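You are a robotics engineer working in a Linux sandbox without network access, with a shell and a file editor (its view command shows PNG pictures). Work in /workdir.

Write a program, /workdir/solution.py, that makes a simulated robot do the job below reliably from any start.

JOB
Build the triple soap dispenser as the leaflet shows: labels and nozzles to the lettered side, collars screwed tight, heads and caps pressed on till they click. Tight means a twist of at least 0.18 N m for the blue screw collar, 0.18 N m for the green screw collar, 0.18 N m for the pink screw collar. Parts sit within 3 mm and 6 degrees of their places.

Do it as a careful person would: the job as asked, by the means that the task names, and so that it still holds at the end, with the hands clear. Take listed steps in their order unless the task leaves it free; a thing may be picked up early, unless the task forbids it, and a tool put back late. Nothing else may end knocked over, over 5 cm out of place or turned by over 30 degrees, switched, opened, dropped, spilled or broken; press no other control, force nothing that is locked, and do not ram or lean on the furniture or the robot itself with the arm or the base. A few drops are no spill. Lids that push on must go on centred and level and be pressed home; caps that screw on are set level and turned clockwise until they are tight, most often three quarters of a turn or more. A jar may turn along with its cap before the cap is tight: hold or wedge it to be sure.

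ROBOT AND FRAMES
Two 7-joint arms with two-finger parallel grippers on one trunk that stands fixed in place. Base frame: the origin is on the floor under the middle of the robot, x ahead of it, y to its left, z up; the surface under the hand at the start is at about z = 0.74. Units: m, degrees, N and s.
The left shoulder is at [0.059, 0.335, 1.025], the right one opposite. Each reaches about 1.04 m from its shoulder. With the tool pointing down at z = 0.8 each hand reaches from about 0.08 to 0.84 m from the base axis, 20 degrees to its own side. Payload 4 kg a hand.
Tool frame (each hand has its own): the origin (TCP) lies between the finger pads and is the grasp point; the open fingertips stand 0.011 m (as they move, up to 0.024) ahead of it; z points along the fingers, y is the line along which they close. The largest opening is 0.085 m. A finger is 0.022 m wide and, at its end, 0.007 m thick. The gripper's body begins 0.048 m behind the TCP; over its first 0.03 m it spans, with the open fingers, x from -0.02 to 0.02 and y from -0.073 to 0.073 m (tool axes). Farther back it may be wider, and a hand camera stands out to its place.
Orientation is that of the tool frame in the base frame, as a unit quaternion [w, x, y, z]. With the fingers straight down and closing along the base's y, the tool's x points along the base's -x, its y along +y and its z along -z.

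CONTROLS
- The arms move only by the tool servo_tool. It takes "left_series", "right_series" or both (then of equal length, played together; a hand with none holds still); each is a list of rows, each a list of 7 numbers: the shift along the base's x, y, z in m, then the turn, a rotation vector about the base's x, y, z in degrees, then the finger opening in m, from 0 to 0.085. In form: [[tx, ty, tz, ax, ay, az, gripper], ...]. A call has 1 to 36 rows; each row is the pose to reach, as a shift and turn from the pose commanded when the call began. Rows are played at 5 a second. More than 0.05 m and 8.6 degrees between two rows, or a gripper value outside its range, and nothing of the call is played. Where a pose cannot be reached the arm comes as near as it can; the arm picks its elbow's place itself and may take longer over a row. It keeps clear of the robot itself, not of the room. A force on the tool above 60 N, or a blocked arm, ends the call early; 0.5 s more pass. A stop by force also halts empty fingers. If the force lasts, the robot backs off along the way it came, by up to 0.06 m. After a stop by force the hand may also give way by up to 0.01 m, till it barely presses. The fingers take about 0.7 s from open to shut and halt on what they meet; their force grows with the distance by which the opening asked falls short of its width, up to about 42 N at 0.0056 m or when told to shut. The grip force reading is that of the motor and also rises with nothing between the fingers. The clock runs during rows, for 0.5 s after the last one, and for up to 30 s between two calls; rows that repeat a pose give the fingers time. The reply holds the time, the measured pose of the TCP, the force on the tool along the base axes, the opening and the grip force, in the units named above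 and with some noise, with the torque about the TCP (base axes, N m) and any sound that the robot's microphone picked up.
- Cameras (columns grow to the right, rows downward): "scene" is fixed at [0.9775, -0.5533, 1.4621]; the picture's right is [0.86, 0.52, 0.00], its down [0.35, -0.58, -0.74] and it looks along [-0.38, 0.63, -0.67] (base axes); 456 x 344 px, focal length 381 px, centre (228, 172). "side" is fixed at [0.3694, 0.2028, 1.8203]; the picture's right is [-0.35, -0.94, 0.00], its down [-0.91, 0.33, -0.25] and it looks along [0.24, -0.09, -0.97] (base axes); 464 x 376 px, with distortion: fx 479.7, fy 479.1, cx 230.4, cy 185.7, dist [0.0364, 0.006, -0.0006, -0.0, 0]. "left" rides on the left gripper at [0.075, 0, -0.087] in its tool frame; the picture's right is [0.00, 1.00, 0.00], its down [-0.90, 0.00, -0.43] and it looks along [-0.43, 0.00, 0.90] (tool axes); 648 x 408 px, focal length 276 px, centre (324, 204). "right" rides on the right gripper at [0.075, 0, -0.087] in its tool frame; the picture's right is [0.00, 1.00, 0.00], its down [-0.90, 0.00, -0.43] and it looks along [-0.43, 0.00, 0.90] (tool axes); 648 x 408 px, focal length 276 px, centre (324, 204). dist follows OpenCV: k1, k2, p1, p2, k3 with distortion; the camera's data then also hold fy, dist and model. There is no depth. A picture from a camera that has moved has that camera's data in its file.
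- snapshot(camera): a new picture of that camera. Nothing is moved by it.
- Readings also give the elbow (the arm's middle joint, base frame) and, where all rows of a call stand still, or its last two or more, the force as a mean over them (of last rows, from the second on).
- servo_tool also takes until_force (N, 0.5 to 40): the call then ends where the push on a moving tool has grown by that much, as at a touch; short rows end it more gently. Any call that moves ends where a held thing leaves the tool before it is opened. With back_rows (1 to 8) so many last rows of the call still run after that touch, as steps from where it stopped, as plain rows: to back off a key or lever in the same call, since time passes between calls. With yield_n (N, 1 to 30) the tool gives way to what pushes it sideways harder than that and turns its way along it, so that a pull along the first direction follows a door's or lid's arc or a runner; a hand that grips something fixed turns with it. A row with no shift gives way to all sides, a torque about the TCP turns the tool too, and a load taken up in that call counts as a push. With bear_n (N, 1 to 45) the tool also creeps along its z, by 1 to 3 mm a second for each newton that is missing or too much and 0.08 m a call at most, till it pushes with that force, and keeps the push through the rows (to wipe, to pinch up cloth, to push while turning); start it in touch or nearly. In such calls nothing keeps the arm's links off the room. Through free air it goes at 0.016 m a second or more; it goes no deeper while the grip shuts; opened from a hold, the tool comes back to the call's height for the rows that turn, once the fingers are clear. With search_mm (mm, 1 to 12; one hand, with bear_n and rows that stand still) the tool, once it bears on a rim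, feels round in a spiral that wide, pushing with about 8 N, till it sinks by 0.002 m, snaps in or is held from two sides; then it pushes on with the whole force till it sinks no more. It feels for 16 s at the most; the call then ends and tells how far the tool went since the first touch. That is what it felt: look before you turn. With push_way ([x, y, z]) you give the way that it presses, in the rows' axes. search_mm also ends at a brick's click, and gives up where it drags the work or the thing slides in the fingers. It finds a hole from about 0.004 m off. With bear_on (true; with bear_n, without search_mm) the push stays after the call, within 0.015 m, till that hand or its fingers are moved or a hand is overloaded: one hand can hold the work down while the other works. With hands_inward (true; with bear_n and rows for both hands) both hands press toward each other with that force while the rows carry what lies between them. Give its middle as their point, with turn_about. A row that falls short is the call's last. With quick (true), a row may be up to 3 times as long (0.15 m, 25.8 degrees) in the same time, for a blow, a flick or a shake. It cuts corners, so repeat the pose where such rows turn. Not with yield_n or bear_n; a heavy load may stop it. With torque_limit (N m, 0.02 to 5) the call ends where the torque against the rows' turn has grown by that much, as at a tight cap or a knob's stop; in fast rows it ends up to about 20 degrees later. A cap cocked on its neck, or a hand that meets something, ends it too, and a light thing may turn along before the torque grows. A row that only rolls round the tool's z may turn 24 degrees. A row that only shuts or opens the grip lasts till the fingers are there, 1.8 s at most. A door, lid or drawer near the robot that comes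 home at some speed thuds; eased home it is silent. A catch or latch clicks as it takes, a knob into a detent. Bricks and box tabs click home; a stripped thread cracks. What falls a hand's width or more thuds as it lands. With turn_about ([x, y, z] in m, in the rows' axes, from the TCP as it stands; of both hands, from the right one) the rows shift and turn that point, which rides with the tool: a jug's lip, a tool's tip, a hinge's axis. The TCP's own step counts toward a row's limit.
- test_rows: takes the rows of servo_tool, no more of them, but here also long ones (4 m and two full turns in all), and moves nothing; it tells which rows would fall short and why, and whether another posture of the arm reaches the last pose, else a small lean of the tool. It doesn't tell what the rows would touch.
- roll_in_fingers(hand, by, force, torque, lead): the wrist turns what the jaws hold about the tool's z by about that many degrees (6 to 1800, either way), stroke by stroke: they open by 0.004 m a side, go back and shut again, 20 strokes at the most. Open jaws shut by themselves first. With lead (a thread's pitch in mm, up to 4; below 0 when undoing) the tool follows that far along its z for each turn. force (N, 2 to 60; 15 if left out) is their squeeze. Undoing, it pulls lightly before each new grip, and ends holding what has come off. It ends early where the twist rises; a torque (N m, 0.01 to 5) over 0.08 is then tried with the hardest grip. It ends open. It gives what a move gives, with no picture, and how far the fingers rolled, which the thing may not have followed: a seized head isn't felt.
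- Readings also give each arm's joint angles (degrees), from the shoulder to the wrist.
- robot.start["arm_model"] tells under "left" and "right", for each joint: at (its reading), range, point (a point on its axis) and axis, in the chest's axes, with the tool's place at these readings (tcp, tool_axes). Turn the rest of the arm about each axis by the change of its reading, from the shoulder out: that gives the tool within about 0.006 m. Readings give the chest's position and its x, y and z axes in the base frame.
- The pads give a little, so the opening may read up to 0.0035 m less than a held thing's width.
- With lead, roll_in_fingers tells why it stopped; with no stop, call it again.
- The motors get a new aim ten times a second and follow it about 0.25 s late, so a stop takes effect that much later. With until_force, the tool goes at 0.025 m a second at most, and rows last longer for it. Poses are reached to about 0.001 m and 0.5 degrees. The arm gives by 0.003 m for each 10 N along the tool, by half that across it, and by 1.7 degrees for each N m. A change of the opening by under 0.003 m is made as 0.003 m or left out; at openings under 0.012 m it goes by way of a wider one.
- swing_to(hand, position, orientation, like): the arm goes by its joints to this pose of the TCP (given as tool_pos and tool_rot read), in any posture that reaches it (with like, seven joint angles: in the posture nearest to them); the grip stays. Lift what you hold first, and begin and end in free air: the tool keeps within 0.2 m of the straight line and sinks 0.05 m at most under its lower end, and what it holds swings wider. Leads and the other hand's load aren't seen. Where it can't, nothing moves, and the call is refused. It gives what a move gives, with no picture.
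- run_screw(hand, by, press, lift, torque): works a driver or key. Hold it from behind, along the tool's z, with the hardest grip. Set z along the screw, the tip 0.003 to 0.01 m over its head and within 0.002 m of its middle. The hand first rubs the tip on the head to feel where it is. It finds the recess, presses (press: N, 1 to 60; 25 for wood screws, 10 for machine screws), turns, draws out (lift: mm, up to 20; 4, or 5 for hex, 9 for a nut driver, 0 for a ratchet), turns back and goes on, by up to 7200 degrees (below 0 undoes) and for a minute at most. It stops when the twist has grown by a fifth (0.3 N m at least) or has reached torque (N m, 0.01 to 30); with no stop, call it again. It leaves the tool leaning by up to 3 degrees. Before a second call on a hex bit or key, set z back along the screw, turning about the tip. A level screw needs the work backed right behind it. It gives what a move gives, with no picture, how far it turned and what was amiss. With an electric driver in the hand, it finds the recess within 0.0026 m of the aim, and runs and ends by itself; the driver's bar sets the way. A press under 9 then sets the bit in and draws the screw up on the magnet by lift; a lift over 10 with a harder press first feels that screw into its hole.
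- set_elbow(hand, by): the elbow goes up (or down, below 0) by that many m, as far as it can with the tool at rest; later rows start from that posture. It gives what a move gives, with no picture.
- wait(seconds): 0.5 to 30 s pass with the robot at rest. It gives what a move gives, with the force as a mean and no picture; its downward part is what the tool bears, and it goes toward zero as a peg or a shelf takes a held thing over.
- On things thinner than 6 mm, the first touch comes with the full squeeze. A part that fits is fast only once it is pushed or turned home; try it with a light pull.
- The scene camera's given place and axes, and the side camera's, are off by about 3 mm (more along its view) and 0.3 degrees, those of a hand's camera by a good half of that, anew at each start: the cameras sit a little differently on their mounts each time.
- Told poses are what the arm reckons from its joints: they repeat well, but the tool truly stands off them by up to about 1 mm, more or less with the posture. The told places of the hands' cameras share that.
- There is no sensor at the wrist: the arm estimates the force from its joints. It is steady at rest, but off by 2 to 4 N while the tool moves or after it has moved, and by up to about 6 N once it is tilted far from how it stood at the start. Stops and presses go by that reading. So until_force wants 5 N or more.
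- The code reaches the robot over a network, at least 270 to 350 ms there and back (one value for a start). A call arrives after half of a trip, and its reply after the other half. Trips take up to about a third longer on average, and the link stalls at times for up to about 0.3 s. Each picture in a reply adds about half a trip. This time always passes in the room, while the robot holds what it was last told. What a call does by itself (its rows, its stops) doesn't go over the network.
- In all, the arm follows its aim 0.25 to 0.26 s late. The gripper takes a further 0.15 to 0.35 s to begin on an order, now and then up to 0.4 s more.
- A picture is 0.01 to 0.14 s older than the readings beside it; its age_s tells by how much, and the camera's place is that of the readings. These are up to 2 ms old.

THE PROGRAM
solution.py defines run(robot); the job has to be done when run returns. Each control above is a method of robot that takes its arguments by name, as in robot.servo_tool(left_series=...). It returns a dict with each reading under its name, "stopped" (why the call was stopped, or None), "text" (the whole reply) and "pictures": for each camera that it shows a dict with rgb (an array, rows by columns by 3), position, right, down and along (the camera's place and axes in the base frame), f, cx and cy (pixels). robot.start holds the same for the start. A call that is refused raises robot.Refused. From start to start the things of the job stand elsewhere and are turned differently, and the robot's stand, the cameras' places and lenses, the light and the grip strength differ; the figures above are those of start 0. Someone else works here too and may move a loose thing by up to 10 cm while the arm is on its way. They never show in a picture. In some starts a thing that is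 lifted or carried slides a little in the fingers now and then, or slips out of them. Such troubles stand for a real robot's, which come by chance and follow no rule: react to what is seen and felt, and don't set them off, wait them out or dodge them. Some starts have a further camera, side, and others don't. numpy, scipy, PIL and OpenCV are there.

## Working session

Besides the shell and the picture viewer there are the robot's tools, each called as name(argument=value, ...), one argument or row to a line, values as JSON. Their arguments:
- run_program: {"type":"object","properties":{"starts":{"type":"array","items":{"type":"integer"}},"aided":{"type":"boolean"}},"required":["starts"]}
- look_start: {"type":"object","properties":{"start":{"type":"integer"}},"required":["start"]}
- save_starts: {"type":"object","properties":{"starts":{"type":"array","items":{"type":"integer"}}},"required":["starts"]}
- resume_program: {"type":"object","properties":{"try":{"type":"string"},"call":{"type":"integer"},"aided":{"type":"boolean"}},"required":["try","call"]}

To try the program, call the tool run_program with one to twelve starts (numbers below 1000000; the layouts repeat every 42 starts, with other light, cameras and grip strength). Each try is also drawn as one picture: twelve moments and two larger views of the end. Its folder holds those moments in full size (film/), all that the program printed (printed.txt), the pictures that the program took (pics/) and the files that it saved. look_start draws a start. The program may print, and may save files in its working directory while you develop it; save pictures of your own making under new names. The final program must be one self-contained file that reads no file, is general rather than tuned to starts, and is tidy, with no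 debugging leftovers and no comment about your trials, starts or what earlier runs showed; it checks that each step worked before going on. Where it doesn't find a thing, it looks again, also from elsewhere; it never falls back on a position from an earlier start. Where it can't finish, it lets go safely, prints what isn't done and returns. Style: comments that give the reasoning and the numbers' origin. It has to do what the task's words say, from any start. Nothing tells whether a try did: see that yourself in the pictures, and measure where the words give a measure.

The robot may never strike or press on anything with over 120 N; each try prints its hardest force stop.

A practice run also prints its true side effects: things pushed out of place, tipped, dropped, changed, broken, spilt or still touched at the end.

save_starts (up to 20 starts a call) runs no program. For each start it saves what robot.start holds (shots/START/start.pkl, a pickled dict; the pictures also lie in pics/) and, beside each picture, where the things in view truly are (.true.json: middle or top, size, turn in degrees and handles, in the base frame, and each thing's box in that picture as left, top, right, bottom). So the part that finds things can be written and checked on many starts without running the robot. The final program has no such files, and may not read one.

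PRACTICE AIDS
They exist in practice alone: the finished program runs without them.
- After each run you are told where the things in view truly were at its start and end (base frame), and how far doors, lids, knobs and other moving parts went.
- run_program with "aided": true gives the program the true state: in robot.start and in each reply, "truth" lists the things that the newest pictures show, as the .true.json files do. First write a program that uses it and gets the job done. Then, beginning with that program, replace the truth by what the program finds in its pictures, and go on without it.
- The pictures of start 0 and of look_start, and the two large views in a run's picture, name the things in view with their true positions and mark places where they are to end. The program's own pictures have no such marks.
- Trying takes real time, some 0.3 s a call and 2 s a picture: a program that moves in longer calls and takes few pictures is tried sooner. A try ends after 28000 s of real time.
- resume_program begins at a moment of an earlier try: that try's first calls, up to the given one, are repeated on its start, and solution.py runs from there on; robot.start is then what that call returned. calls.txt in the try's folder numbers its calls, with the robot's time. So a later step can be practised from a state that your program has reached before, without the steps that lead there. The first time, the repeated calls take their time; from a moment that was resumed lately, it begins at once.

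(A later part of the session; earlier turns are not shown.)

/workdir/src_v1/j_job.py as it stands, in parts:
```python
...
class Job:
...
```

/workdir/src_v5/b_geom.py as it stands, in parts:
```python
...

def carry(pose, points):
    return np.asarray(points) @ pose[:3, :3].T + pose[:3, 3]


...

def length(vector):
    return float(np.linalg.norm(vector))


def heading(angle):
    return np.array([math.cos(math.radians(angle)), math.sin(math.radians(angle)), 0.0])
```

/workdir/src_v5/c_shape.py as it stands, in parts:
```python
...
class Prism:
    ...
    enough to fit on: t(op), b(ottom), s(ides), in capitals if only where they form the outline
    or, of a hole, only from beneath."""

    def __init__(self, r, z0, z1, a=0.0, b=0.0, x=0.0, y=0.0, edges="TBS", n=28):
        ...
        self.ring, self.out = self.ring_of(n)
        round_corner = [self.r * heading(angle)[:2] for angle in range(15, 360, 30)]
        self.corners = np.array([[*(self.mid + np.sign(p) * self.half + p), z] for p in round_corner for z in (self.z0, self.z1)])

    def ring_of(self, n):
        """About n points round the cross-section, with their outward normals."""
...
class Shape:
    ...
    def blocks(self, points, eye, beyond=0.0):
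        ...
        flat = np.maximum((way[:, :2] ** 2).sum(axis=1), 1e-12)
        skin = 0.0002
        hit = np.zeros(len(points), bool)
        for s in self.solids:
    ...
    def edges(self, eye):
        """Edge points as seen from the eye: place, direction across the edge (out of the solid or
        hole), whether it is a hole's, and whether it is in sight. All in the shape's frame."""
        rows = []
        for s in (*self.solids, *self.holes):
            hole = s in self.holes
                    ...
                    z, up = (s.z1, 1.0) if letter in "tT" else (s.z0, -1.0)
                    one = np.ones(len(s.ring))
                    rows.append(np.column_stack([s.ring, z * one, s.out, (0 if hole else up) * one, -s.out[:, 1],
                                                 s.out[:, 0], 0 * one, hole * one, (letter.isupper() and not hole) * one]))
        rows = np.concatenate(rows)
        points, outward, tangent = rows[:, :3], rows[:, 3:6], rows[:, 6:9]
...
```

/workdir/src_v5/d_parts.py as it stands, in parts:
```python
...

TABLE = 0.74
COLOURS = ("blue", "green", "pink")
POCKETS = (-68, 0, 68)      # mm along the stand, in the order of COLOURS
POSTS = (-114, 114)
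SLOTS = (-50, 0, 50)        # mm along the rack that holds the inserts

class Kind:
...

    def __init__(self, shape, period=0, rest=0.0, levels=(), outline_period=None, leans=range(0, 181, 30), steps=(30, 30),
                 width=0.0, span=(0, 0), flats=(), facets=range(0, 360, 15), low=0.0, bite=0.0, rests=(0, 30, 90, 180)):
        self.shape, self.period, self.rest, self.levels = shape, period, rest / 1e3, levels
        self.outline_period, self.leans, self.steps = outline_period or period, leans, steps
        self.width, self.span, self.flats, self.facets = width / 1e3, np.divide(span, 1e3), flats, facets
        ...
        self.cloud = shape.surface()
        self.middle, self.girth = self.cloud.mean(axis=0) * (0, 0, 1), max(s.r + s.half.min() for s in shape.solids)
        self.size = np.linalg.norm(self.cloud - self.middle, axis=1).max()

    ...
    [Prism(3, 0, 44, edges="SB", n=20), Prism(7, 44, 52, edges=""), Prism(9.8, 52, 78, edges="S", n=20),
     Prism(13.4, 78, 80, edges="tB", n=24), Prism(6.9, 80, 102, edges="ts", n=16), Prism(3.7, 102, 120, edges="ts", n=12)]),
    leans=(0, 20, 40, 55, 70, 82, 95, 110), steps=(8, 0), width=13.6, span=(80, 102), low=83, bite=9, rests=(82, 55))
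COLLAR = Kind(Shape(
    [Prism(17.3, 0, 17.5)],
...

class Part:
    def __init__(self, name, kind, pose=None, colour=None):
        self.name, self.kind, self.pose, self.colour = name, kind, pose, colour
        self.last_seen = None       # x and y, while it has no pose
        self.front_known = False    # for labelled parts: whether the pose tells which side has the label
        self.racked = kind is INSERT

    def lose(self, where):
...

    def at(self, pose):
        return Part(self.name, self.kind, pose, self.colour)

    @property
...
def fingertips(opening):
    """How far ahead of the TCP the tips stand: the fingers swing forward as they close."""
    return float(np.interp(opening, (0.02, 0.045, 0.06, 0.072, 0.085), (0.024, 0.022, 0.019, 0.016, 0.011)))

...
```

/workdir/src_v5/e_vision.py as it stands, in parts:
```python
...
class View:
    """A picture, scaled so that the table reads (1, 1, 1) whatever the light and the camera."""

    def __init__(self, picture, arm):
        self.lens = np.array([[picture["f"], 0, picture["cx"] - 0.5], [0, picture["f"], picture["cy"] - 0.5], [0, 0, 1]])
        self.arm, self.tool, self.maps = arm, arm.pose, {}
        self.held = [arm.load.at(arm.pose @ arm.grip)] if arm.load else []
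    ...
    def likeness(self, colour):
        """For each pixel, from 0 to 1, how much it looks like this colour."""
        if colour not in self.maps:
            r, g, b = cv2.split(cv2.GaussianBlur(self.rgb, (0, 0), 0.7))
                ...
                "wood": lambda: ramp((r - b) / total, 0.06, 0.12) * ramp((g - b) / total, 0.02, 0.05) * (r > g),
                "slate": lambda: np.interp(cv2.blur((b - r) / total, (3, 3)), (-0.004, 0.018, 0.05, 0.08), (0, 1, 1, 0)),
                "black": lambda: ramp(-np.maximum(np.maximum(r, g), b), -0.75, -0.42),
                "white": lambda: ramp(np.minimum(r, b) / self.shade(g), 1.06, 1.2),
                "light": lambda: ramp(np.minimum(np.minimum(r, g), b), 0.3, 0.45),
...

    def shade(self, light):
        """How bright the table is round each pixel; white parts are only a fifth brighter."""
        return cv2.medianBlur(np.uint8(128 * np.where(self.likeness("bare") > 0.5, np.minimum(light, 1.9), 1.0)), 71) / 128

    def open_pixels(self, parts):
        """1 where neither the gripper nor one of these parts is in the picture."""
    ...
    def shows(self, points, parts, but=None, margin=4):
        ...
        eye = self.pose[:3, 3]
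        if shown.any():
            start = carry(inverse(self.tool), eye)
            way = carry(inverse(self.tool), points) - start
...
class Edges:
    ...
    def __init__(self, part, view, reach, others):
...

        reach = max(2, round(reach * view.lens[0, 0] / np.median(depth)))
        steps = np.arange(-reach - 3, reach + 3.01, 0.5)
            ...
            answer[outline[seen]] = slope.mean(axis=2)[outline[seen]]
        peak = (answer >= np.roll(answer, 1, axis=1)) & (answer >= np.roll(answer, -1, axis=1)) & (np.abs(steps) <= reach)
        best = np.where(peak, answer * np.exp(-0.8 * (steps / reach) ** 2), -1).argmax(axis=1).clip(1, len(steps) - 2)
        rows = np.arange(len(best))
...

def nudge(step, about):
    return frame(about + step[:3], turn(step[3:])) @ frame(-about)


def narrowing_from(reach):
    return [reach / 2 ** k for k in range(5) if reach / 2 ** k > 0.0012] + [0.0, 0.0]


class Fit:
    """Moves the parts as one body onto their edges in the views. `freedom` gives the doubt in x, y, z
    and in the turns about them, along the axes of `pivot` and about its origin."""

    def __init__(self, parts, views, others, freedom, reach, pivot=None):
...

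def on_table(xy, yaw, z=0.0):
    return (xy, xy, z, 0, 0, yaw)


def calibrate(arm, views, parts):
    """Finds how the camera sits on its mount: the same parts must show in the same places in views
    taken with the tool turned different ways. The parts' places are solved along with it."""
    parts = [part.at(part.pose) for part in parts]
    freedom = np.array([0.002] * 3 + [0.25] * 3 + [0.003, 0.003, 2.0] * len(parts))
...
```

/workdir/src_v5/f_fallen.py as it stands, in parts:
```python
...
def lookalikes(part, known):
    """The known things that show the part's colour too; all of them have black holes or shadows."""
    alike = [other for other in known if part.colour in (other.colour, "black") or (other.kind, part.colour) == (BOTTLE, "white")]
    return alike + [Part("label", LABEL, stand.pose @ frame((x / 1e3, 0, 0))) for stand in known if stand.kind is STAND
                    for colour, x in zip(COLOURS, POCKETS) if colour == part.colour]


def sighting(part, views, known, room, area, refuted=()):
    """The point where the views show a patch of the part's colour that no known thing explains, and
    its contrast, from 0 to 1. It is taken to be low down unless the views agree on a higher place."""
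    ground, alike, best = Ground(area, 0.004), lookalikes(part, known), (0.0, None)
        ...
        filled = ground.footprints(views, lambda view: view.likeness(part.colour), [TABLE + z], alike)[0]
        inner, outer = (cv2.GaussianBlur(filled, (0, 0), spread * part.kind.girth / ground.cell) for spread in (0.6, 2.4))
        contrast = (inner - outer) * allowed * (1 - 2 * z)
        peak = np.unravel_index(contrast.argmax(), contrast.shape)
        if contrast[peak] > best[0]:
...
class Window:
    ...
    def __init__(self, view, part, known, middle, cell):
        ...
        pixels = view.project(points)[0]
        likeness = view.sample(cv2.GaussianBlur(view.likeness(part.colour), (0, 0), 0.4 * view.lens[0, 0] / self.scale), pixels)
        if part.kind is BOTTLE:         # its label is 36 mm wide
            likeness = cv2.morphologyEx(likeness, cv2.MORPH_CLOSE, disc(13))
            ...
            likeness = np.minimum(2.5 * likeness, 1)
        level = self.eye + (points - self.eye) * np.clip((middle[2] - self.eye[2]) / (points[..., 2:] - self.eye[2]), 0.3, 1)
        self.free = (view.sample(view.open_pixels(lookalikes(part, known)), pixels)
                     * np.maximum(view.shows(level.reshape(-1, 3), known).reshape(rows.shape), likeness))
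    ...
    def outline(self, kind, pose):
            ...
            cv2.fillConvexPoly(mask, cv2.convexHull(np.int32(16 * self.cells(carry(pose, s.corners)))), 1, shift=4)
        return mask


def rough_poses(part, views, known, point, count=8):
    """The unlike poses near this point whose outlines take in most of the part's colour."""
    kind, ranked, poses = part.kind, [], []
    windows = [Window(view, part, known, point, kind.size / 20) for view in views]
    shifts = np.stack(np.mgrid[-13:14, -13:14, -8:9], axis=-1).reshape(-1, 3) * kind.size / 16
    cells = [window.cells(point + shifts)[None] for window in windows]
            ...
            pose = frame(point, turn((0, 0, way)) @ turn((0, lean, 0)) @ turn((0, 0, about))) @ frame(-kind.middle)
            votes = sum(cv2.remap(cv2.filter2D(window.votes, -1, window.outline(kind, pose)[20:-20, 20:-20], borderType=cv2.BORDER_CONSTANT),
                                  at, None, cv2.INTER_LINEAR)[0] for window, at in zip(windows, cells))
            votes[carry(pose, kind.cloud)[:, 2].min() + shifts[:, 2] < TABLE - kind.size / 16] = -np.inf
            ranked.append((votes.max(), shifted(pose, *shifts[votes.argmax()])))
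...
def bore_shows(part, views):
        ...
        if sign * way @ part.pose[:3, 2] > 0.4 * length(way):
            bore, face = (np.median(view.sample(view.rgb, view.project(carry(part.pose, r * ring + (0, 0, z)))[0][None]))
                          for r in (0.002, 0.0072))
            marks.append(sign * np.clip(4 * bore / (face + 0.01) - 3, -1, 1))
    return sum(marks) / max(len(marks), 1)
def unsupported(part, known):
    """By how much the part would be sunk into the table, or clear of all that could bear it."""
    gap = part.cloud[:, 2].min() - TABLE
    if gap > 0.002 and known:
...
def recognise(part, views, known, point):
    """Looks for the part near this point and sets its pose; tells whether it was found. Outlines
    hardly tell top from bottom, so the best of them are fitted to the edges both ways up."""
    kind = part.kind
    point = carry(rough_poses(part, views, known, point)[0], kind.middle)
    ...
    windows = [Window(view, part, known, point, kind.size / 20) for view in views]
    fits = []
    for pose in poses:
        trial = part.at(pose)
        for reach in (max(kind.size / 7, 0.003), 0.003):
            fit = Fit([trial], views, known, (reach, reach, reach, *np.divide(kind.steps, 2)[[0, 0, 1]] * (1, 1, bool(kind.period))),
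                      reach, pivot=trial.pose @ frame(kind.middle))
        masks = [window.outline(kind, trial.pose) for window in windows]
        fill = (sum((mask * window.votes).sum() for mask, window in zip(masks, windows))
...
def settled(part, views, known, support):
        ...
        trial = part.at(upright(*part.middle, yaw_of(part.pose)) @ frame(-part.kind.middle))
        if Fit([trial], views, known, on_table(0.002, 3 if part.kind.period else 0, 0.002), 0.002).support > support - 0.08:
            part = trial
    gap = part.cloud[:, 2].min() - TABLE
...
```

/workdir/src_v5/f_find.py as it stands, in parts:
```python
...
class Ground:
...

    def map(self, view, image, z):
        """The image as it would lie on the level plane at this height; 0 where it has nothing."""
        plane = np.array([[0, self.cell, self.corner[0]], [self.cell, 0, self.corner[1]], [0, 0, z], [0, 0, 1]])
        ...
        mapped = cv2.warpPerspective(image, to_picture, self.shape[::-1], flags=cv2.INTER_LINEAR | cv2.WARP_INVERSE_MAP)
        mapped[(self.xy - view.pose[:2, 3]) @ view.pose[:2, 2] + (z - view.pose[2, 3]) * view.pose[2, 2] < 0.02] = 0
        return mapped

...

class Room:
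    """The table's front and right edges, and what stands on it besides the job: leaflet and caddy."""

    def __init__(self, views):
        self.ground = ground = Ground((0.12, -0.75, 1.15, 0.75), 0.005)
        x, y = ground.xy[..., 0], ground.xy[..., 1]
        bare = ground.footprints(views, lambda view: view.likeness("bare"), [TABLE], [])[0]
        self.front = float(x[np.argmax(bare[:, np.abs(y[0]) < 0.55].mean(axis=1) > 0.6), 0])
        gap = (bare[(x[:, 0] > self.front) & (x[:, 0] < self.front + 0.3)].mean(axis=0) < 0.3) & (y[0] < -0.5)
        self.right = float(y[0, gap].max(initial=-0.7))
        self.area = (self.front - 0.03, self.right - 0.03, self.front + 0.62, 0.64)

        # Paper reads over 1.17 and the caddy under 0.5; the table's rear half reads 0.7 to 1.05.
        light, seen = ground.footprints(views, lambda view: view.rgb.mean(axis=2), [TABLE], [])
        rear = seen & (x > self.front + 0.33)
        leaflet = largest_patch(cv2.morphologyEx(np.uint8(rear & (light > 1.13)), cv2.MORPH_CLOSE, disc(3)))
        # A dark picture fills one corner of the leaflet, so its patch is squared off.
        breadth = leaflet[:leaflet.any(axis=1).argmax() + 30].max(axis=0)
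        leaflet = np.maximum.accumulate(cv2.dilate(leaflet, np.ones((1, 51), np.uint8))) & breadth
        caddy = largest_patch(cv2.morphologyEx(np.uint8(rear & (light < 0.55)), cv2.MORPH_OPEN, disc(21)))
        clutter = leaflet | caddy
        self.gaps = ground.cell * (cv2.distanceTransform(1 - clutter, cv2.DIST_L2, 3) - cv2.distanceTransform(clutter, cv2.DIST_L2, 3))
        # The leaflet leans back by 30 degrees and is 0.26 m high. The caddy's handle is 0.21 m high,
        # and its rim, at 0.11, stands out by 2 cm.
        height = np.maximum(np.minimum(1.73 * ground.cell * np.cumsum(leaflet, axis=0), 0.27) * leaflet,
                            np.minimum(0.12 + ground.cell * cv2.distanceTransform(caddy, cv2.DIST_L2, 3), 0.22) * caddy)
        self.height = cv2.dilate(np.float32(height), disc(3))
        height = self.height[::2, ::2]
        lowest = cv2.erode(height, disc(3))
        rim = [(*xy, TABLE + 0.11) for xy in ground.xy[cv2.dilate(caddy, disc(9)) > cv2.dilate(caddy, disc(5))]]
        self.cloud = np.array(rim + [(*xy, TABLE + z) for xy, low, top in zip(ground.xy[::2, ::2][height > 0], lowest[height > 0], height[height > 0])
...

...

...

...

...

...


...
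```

```bash
cd /workdir && cat > src/a_head.py <<'EOF'
"""Builds the triple soap dispenser in the leaflet's order: three bottles into the stand, the yoke, its
two lock caps, three pump inserts, three screw collars and three pump heads.

The fits leave under a millimetre of play, so all seeing is done from close by with the hands' cameras,
which are first calibrated on the parts. From the top down, the file holds:

    shapes      models of the parts and the gripper
    seeing      fits a shape to its edges in pictures
    finding     spots parts by their colour, standing or fallen, and tells their labelled side
    Arm         turns poses into rows, and keeps the joints out of their dead ends
    choosing    picks arm, grip and route
    Bench       knows where everything is, and looks again when that is in doubt
    Job         takes each part, sets it in, presses or screws it home, checks it, and mends setbacks
"""
import contextlib
import copy
import functools
import itertools
import math

import cv2
import numpy as np
from scipy.ndimage import gaussian_filter1d
from scipy.spatial import KDTree
from scipy.spatial.transform import Rotation
EOF
cat > /tmp/t1.py <<'EOF'
exec(open('/workdir/tools/ed.py').read())
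# ---- geom
sub('b_geom.py','''def carry(pose, points):
''','''def carry(pose, points):
    """Points given in this frame, in the frame round it."""
''')
sub('b_geom.py','''def length(vector):
    return float(np.linalg.norm(vector))
''','''def length(vector):
    return float(np.linalg.norm(vector))


def unit(vector):
    return vector / length(vector)


def angle_between(one, other):
    """Of two unit vectors."""
    return math.degrees(math.acos(np.clip(one @ other, -1, 1)))
''')
# ---- shape
sub('c_shape.py','''        round_corner = [self.r * heading(angle)[:2] for angle in range(15, 360, 30)]
''','''        rounding = [self.r * heading(angle)[:2] for angle in range(15, 360, 30)]
        self.corners = np.array([[*(self.mid + np.sign(point) * self.half + point), z]
                                 for point in rounding for z in (self.z0, self.z1)])

''',end='    def ring_of')
sub('c_shape.py','''    or, of a hole, only from beneath."""
''','''    or, of a hole, only from beneath. They are sampled at about n points a ring."""
''')
sub('c_shape.py','''        skin = 0.0002
''','''        skin = 0.0002       # so that a point on the surface is not hidden by that surface
''')
sub('c_shape.py','''        hole), whether it is a hole's, and whether it is in sight. All in the shape's frame."""
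        rows = []
''','''        hole), whether it is a hole's, whether it is on the outline, and whether it is in sight. All in
        the shape's frame."""
        rows = []           # place, outward normal, tangent, of a hole, used on the outline only
''')
sub('c_shape.py','''                    one = np.ones(len(s.ring))
''','''                    one, outline_only = np.ones(len(s.ring)), letter.isupper() and not hole
                    rows.append(np.column_stack([s.ring, z * one, s.out, (0 if hole else up) * one, -s.out[:, 1],
                                                 s.out[:, 0], 0 * one, hole * one, outline_only * one]))
''',end='        rows = np.concatenate(rows)')
# ---- parts
sub('d_parts.py','''    def __init__(self, shape, period=0''','''    def __init__(self, shape, period=0, rest=0.0, levels=(), outline_period=None,
                 leans=range(0, 181, 30), steps=(30, 30), width=0.0, span=(0, 0), flats=(),
                 facets=range(0, 360, 15), low=0.0, bite=0.0, rests=(0, 30, 90, 180)):
''',end='        self.shape, self.period')
sub('d_parts.py','''        self.middle, self.girth = self.cloud.mean(axis=0) * (0, 0, 1), max(s.r + s.half.min() for s in shape.solids)
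''','''        self.middle = self.cloud.mean(axis=0) * (0, 0, 1)
        self.girth = max(s.r + s.half.min() for s in shape.solids)
''')
sub('d_parts.py','''     Prism(13.4, 78, 80, edges="tB", n=24), Prism(6.9, 80, 102, edges="ts", n=16), Prism(3.7, 102, 120, edges="ts", n=12)]),
''','''     Prism(13.4, 78, 80, edges="tB", n=24), Prism(6.9, 80, 102, edges="ts", n=16),
     Prism(3.7, 102, 120, edges="ts", n=12)]),
''')
sub('d_parts.py','''TABLE = 0.74
''','''TABLE = 0.74                # given with the job
''')
sub('d_parts.py','''POSTS = (-114, 114)
''','''POSTS = (-114, 114)         # likewise; they bear the yoke and its caps
''')
sub('d_parts.py','''class Part:
''','''class Part:
    """A thing on the table. Its pose is None while its place is not known."""

''')
sub('d_parts.py','''        self.racked = kind is INSERT
''','''        self.racked = kind is INSERT    # whether it still hangs in the rack
''')
sub('d_parts.py','''    def at(self, pose):
''','''    def at(self, pose):
        """A copy, to try out another pose."""
''')
sub('d_parts.py','''    """How far ahead of the TCP the tips stand: the fingers swing forward as they close."""
''','''    """How far ahead of the TCP the tips stand: the fingers swing forward as they close, from 11 to 24 mm."""
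''')
# ---- vision
sub('e_vision.py','''    """A picture, scaled so that the table reads (1, 1, 1) whatever the light and the camera."""

    def __init__(self, picture, arm):
''','''    """A picture, scaled so that the table reads (1, 1, 1) whatever the light and the camera. The table
    is the commonest light grey in the upper 0.6 of the picture; the gripper fills the rest."""

    def __init__(self, picture, arm):
        f, cx, cy = picture["f"], picture["cx"] - 0.5, picture["cy"] - 0.5      # OpenCV counts from pixel centres
        self.lens = np.array([[f, 0, cx], [0, f, cy], [0, 0, 1]])
''',end='        self.arm, self.tool, self.maps')
sub('e_vision.py','''        """For each pixel, from 0 to 1, how much it looks like this colour."""
''','''        """For each pixel, from 0 to 1, how much it looks like this colour. The ramps lie between what the
        table and what the parts read; the stand and the yoke are a faintly bluish slate."""
''')
sub('e_vision.py','''                "slate": lambda: np.interp(cv2.blur((b - r) / total, (3, 3)), (-0.004, 0.018, 0.05, 0.08), (0, 1, 1, 0)),
''','''                "slate": lambda: np.interp(cv2.blur((b - r) / total, (3, 3)),
                                           (-0.004, 0.018, 0.05, 0.08), (0, 1, 1, 0)),
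''')
sub('e_vision.py','''    def shade(self, light):
''','''    def tint(self, colour, points):
        """The likeness at these points."""
        return self.sample(self.likeness(colour), self.project(points)[0][None])[0]

    def shade(self, light):
        """How bright the table is round each pixel; white parts are only a fifth brighter."""
        table = np.where(self.likeness("bare") > 0.5, np.minimum(light, 1.9), 1.0)
        return cv2.medianBlur(np.uint8(128 * table), 71) / 128

''',end='    def open_pixels')
sub('e_vision.py','''        if shown.any():
            start = carry''','''        if shown.any():     # where each line of sight enters and leaves each of the gripper's boxes
            start = carry''')
sub('e_vision.py','''        reach = max(2, round(reach''','''        # The colours along a line across the edge, in half pixels, as the mean of three such lines.
        reach = max(2, round(reach''')
sub('e_vision.py','''        peak = (answer >= np.roll(answer, 1, axis=1)) & (answer >= np.roll(answer, -1, axis=1)) & (np.abs(steps) <= reach)
''','''
        # The strongest peak, with near ones preferred; a parabola through it gives the fraction.
        peak = (answer >= np.roll(answer, 1, axis=1)) & (answer >= np.roll(answer, -1, axis=1))
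        peak &= np.abs(steps) <= reach
''')
sub('e_vision.py','''def nudge(step, about):
''','''def nudge(step, about):
    """The move that a shift and a turn about this point make up."""
''')
sub('e_vision.py','''def narrowing_from(reach):
''','''def narrowing_from(reach):
    """How far to seek the edges in each round of a fit."""
''')
sub('e_vision.py','''    and in the turns about them, along the axes of `pivot` and about its origin."""
''','''    and in the turns about them, along the axes of `pivot` and about its origin. `support` is the share
    of the `count` edge points that the pictures bear out: 0.45 to 1 for a part that is there."""
''')
sub('e_vision.py','''def on_table(xy, yaw, z=0.0):
''','''def on_table(xy, yaw, z=0.0):
    """The freedom of a thing that cannot tip."""
''')
sub('e_vision.py','''    taken with the tool turned different ways. The parts' places are solved along with it."""
''','''    taken with the tool turned different ways. The parts' places are solved along with it. The mount is
    said to be off by a good half of 3 mm and 0.3 degrees."""
''')
# ---- fallen
sub('f_fallen.py','''    alike = [other for other in known if part.colour in''','''    alike = [other for other in known if part.colour in (other.colour, "black")
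             or (other.kind is BOTTLE and part.colour == "white")]
    labels = [Part("label", LABEL, stand.pose @ frame((x / 1e3, 0, 0))) for stand in known if stand.kind is STAND
              for colour, x in zip(COLOURS, POCKETS) if colour == part.colour]
    return alike + labels


''',end='def sighting')
sub('f_fallen.py','''        inner, outer = (cv2.GaussianBlur(filled, (0, 0), spread * part.kind.girth / ground.cell) for spread in (0.6, 2.4))
''','''        inner, outer = (cv2.GaussianBlur(filled, (0, 0), spread * part.kind.girth / ground.cell)
                        for spread in (0.6, 2.4))
''')
sub('f_fallen.py','''        likeness = view.sample(cv2.GaussianBlur(view.likeness(part.colour), (0, 0), 0.4 * view.lens[0, 0] / self.scale), pixels)
''','''        blurred = cv2.GaussianBlur(view.likeness(part.colour), (0, 0), 0.4 * view.lens[0, 0] / self.scale)
        likeness = view.sample(blurred, pixels)
''')
sub('f_fallen.py','''        level = self.eye + (points - self.eye) * np.clip((middle[2] - self.eye[2]) / (points[..., 2:] - self.eye[2]), 0.3, 1)
''','''        # What covers a cell is judged no lower than the middle, since the part cannot be under the table.
        share = np.clip((middle[2] - self.eye[2]) / (points[..., 2:] - self.eye[2]), 0.3, 1)
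        level = self.eye + (points - self.eye) * share
''')
sub('f_fallen.py','''        return mask


def rough_poses''','''        return mask

    def tally(self, kind, pose):
        """For each cell, the votes within the part's outline if that were centred there."""
        return cv2.filter2D(self.votes, -1, self.outline(kind, pose)[20:-20, 20:-20], borderType=cv2.BORDER_CONSTANT)


def rough_poses''')
sub('f_fallen.py','''            votes = sum(cv2.remap(cv2.filter2D''','''            votes = sum(cv2.remap(window.tally(kind, pose), at, None, cv2.INTER_LINEAR)[0]
                        for window, at in zip(windows, cells))
''',end='            votes[carry(pose')
sub('f_fallen.py','''            bore, face = (np.median(''','''            circles = (view.project(carry(part.pose, r * ring + (0, 0, z)))[0] for r in (0.002, 0.0072))
            bore, face = (np.median(view.sample(view.rgb, circle[None])) for circle in circles)
''',end='            marks.append(sign')
sub('f_fallen.py','''    """By how much the part would be sunk into the table, or clear of all that could bear it."""
''','''    """By how much over 2 mm the part would be sunk into the table, or clear of all that could bear it."""
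''')
sub('f_fallen.py','''    hardly tell top from bottom, so the best of them are fitted to the edges both ways up."""
''','''    hardly tell top from bottom, so the best of them are fitted to the edges both ways up. The edges
    decide; how well the colour fills the outline, a cap's bore and the want of support break ties."""
''')
sub('f_fallen.py','''    fits = []
    for pose in poses:
        trial = part.at(pose)
''','''    turns, fits = np.divide(kind.steps, 2)[[0, 0, 1]] * (1, 1, bool(kind.period)), []
    for pose in poses:
        trial = part.at(pose)
        for reach in (max(kind.size / 7, 0.003), 0.003):
            fit = Fit([trial], views, known, (reach, reach, reach, *turns), reach, trial.pose @ frame(kind.middle))
''',end='        masks = [window.outline')
sub('f_fallen.py','''        if Fit([trial], views, known, on_table(0.002, 3 if part.kind.period else 0, 0.002), 0.002).support > support - 0.08:
''','''        fit = Fit([trial], views, known, on_table(0.002, 3 if part.kind.period else 0, 0.002), 0.002)
        if fit.support > support - 0.08:
''')
# ---- find
sub('f_find.py','''    def map(self, view, image, z):
''','''    def cells(self, xy):
        """The indices for these points; those outside count as on the border."""
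        index = np.clip(np.int32((xy - self.corner) / self.cell), 0, np.subtract(self.shape, 1))
        return tuple(np.moveaxis(index, -1, 0))

    def map(self, view, image, z):
''')
sub('f_find.py','''        mapped[(self.xy - view.pose[:2, 3]) @ view.pose[:2, 2] + (z - view.pose[2, 3]) * view.pose[2, 2] < 0.02] = 0
''','''        depth = (self.xy - view.pose[:2, 3]) @ view.pose[:2, 2] + (z - view.pose[2, 3]) * view.pose[2, 2]
        mapped[depth < 0.02] = 0
''')
sub('f_find.py','''class Room:
''','''class Room:
    """The table's front and right edges, and what stands on it besides the job: the leaflet and the
    caddy, both in its rear half. It is 0.7 m deep, and about as wide to either side."""

    def __init__(self, views):
        self.ground = ground = Ground((0.12, -0.75, 1.15, 0.75), 0.005)
        x, y = ground.xy[..., 0], ground.xy[..., 1]
        bare = ground.footprints(views, lambda view: view.likeness("bare"), [TABLE], [])[0]
        self.front = float(x[np.argmax(bare[:, np.abs(y[0]) < 0.55].mean(axis=1) > 0.6), 0])
        gap = (bare[(x[:, 0] > self.front) & (x[:, 0] < self.front + 0.3)].mean(axis=0) < 0.3) & (y[0] < -0.5)
        self.right = float(y[0, gap].max(initial=-0.7))
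        self.area = (self.front - 0.03, self.right - 0.03, self.front + 0.62, 0.64)

        # Paper reads over 1.17 and the caddy under 0.5; the table's rear half reads 0.7 to 1.05.
        light, seen = ground.footprints(views, lambda view: view.rgb.mean(axis=2), [TABLE], [])
        rear = seen & (x > self.front + 0.33)
        leaflet = largest_patch(cv2.morphologyEx(np.uint8(rear & (light > 1.13)), cv2.MORPH_CLOSE, disc(3)))
        # A dark picture fills one corner of the leaflet, so its patch is squared off.
        breadth = leaflet[:leaflet.any(axis=1).argmax() + 30].max(axis=0)
        leaflet = np.maximum.accumulate(cv2.dilate(leaflet, np.ones((1, 51), np.uint8))) & breadth
        caddy = largest_patch(cv2.morphologyEx(np.uint8(rear & (light < 0.55)), cv2.MORPH_OPEN, disc(21)))

        def inset(patch):
            return ground.cell * cv2.distanceTransform(patch, cv2.DIST_L2, 3)

        self.gaps = inset(1 - (leaflet | caddy)) - inset(leaflet | caddy)
        # The leaflet leans back by 30 degrees and is 0.26 m high. The caddy's handle is 0.21 m high,
        # and its rim, at 0.11, stands out by 2 cm.
        height = np.maximum(np.minimum(1.73 * ground.cell * np.cumsum(leaflet, axis=0), 0.27) * leaflet,
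                            np.minimum(0.12 + inset(caddy), 0.22) * caddy)
        self.height = cv2.dilate(np.float32(height), disc(3))
        rim = [(*xy, TABLE + 0.11) for xy in ground.xy[cv2.dilate(caddy, disc(9)) > cv2.dilate(caddy, disc(5))]]
        spots, tops = ground.xy[::2, ::2], self.height[::2, ::2]
        columns = zip(spots[tops > 0], cv2.erode(tops, disc(3))[tops > 0], tops[tops > 0])
        skin = [(*xy, TABLE + z) for xy, low, top in columns for z in np.arange(top, low - 0.005, -0.01)]
        self.cloud = np.array(rim + skin).reshape(-1, 3)

    def hides(self, point, eye):
        """The share of the line of sight that runs through the leaflet or the caddy."""
        line = np.linspace(point, eye, 20)
        return float((line[:, 2] < TABLE + self.height[self.ground.cells(line[:, :2])] - 0.02).mean())

    def free(self, xy):
        """How far these points are inside the open part of the table."""
        return np.minimum(self.gaps[self.ground.cells(xy)], (xy - (self.front, self.right)).min(axis=-1))


''',end='def candidates(')
sub('f_find.py','''        spots, tops = ground.xy[::2, ::2], self.height[::2, ::2]
''','''        spots, tops = ground.xy[::2, ::2], height[::2, ::2]
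''')
sub('f_find.py','''    spacing = math.degrees(0.005 / kind.shape.radius)
''','''    spacing = math.degrees(0.005 / kind.shape.radius)       # turns the far ends by 5 mm
''')
sub('f_find.py','''        means = []
''','''        means = []      # of the footprint and of a band round it; at least 0.7 of each has to be in sight
''')
sub('f_find.py','''            share, found = (cv2.filter2D(image, -1, zone, borderType=cv2.BORDER_CONSTANT) for image in (seen, filled * seen))
''','''            share, found = (cv2.filter2D(image, -1, zone, borderType=cv2.BORDER_CONSTANT)
                            for image in (seen, filled * seen))
''')
sub('f_find.py','''    if part.kind is STAND:
        return [(carry''','''    def patch(xs, y, zs):
        return carry(pose, np.array([(x, y, z) for x in xs for z in zs]) / 1e3)

    if part.kind is STAND:
        return [(patch(range(x - 20, x + 21, 5), -40.5, (13, 15, 17)), colour) for colour, x in zip(COLOURS, POCKETS)]
    return [(patch(range(-10, 11, 5), -24.2, range(32, 61, 7)), part.colour)]


''',end='def label_evidence')
sub('f_find.py','''            at = view.project(points[shown])[0][None]
            coloured, light = (view.sample(view.likeness(look), at) for look in (colour, "light"))
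''','''            coloured, light = view.tint(colour, points[shown]), view.tint("light", points[shown])
''')
sub('f_find.py','''    return total / max(weight, 4.0)
''','''    return total / max(weight, 4.0)     # under 4 pixels a centimetre in all, it counts for less
''')
EOF
python3 /tmp/t1.py && sed -n '/^class Room/,/^def candidates/p' src/f_find.py | sed -n 24,40p
```

```text
            return ground.cell * cv2.distanceTransform(patch, cv2.DIST_L2, 3)

        self.gaps = inset(1 - (leaflet | caddy)) - inset(leaflet | caddy)
        # The leaflet leans back by 30 degrees and is 0.26 m high. The caddy's handle is 0.21 m high,
        # and its rim, at 0.11, stands out by 2 cm.
        height = np.maximum(np.minimum(1.73 * ground.cell * np.cumsum(leaflet, axis=0), 0.27) * leaflet,
                            np.minimum(0.12 + inset(caddy), 0.22) * caddy)
        self.height = cv2.dilate(np.float32(height), disc(3))
        rim = [(*xy, TABLE + 0.11) for xy in ground.xy[cv2.dilate(caddy, disc(9)) > cv2.dilate(caddy, disc(5))]]
        spots, tops = ground.xy[::2, ::2], height[::2, ::2]
        columns = zip(spots[tops > 0], cv2.erode(tops, disc(3))[tops > 0], tops[tops > 0])
        skin = [(*xy, TABLE + z) for xy, low, top in columns for z in np.arange(top, low - 0.005, -0.01)]
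        self.cloud = np.array(rim + skin).reshape(-1, 3)

    def hides(self, point, eye):
        """The share of the line of sight that runs through the leaflet or the caddy."""
        line = np.linspace(point, eye, 20)
```

```bash
cd /workdir && export OMP_NUM_THREADS=1 OPENBLAS_NUM_THREADS=1 && sed -i 's/spots, tops = ground.xy\[::2, ::2\], height\[::2, ::2\]/spots, tops = ground.xy[::2, ::2], self.height[::2, ::2]/' src/f_find.py && cat > tools/roomov.py <<'EOF'
exec(open('/workdir/tools/lib.py').read())
ims=[]
for a in sys.argv[1:]:
    run,ns=a.split(':'); D=load_run(run); room=Room([view_of(d) for d in D if d['tag']=='survey'])
    for n in ns.split(','):
        v=view_of(D[int(n)]); im=np.ascontiguousarray(np.uint8(np.clip(v.rgb**.6*200,0,255))[...,::-1])
        c=room.cloud; rim=np.abs(c[:,2]-TABLE-.11)<1e-6
        for pts,col in ((c[~rim&(c[:,2]<TABLE+.012)],(255,0,0)),(c[rim],(0,0,255))):
            px,d=v.project(pts)
            for q in px[d>.02]: cv2.circle(im,(int(np.clip(q[0],-9,999)),int(np.clip(q[1],-9,999))),1,col,-1)
        ims.append(lab(im,run[-3:]+' '+n))
cv2.imwrite('/workdir/view/held.png',np.vstack([np.hstack((ims+[0*ims[0]]*3)[k:k+2]) for k in range(0,len(ims),2)]))
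EOF
grep -n "in the way" -B4 runs/035_start133/log.txt | cut -c1-140; python3 tools/roomov.py 036_start131:55,59,0,1
```

```text
419-  1133 TAKE green head right cost 13.9 tilt -38 -38 lean 0 0 roll 79 210
420-  1133 travel 12 [0.967 0.955 0.956 0.956] 
421-  1138 # 96 right take 
422-  1138 refit green head [-0.1 -1.2  0.4] 1.0 91
423:  1143 PRINT Setback: something is in the way of the hand
--
443-  1178 TAKE green head right cost 14.4 tilt 38 38 lean 0 0 roll 259 30
444-  1198 travel 23 [1.019 0.992 0.956 0.956] 
445-  1206 # 100 right take 
446-  1206 refit green head [-0.3 -0.3 -0.9] 0.98 58
447:  1210 PRINT Setback: something is in the way of the hand
```

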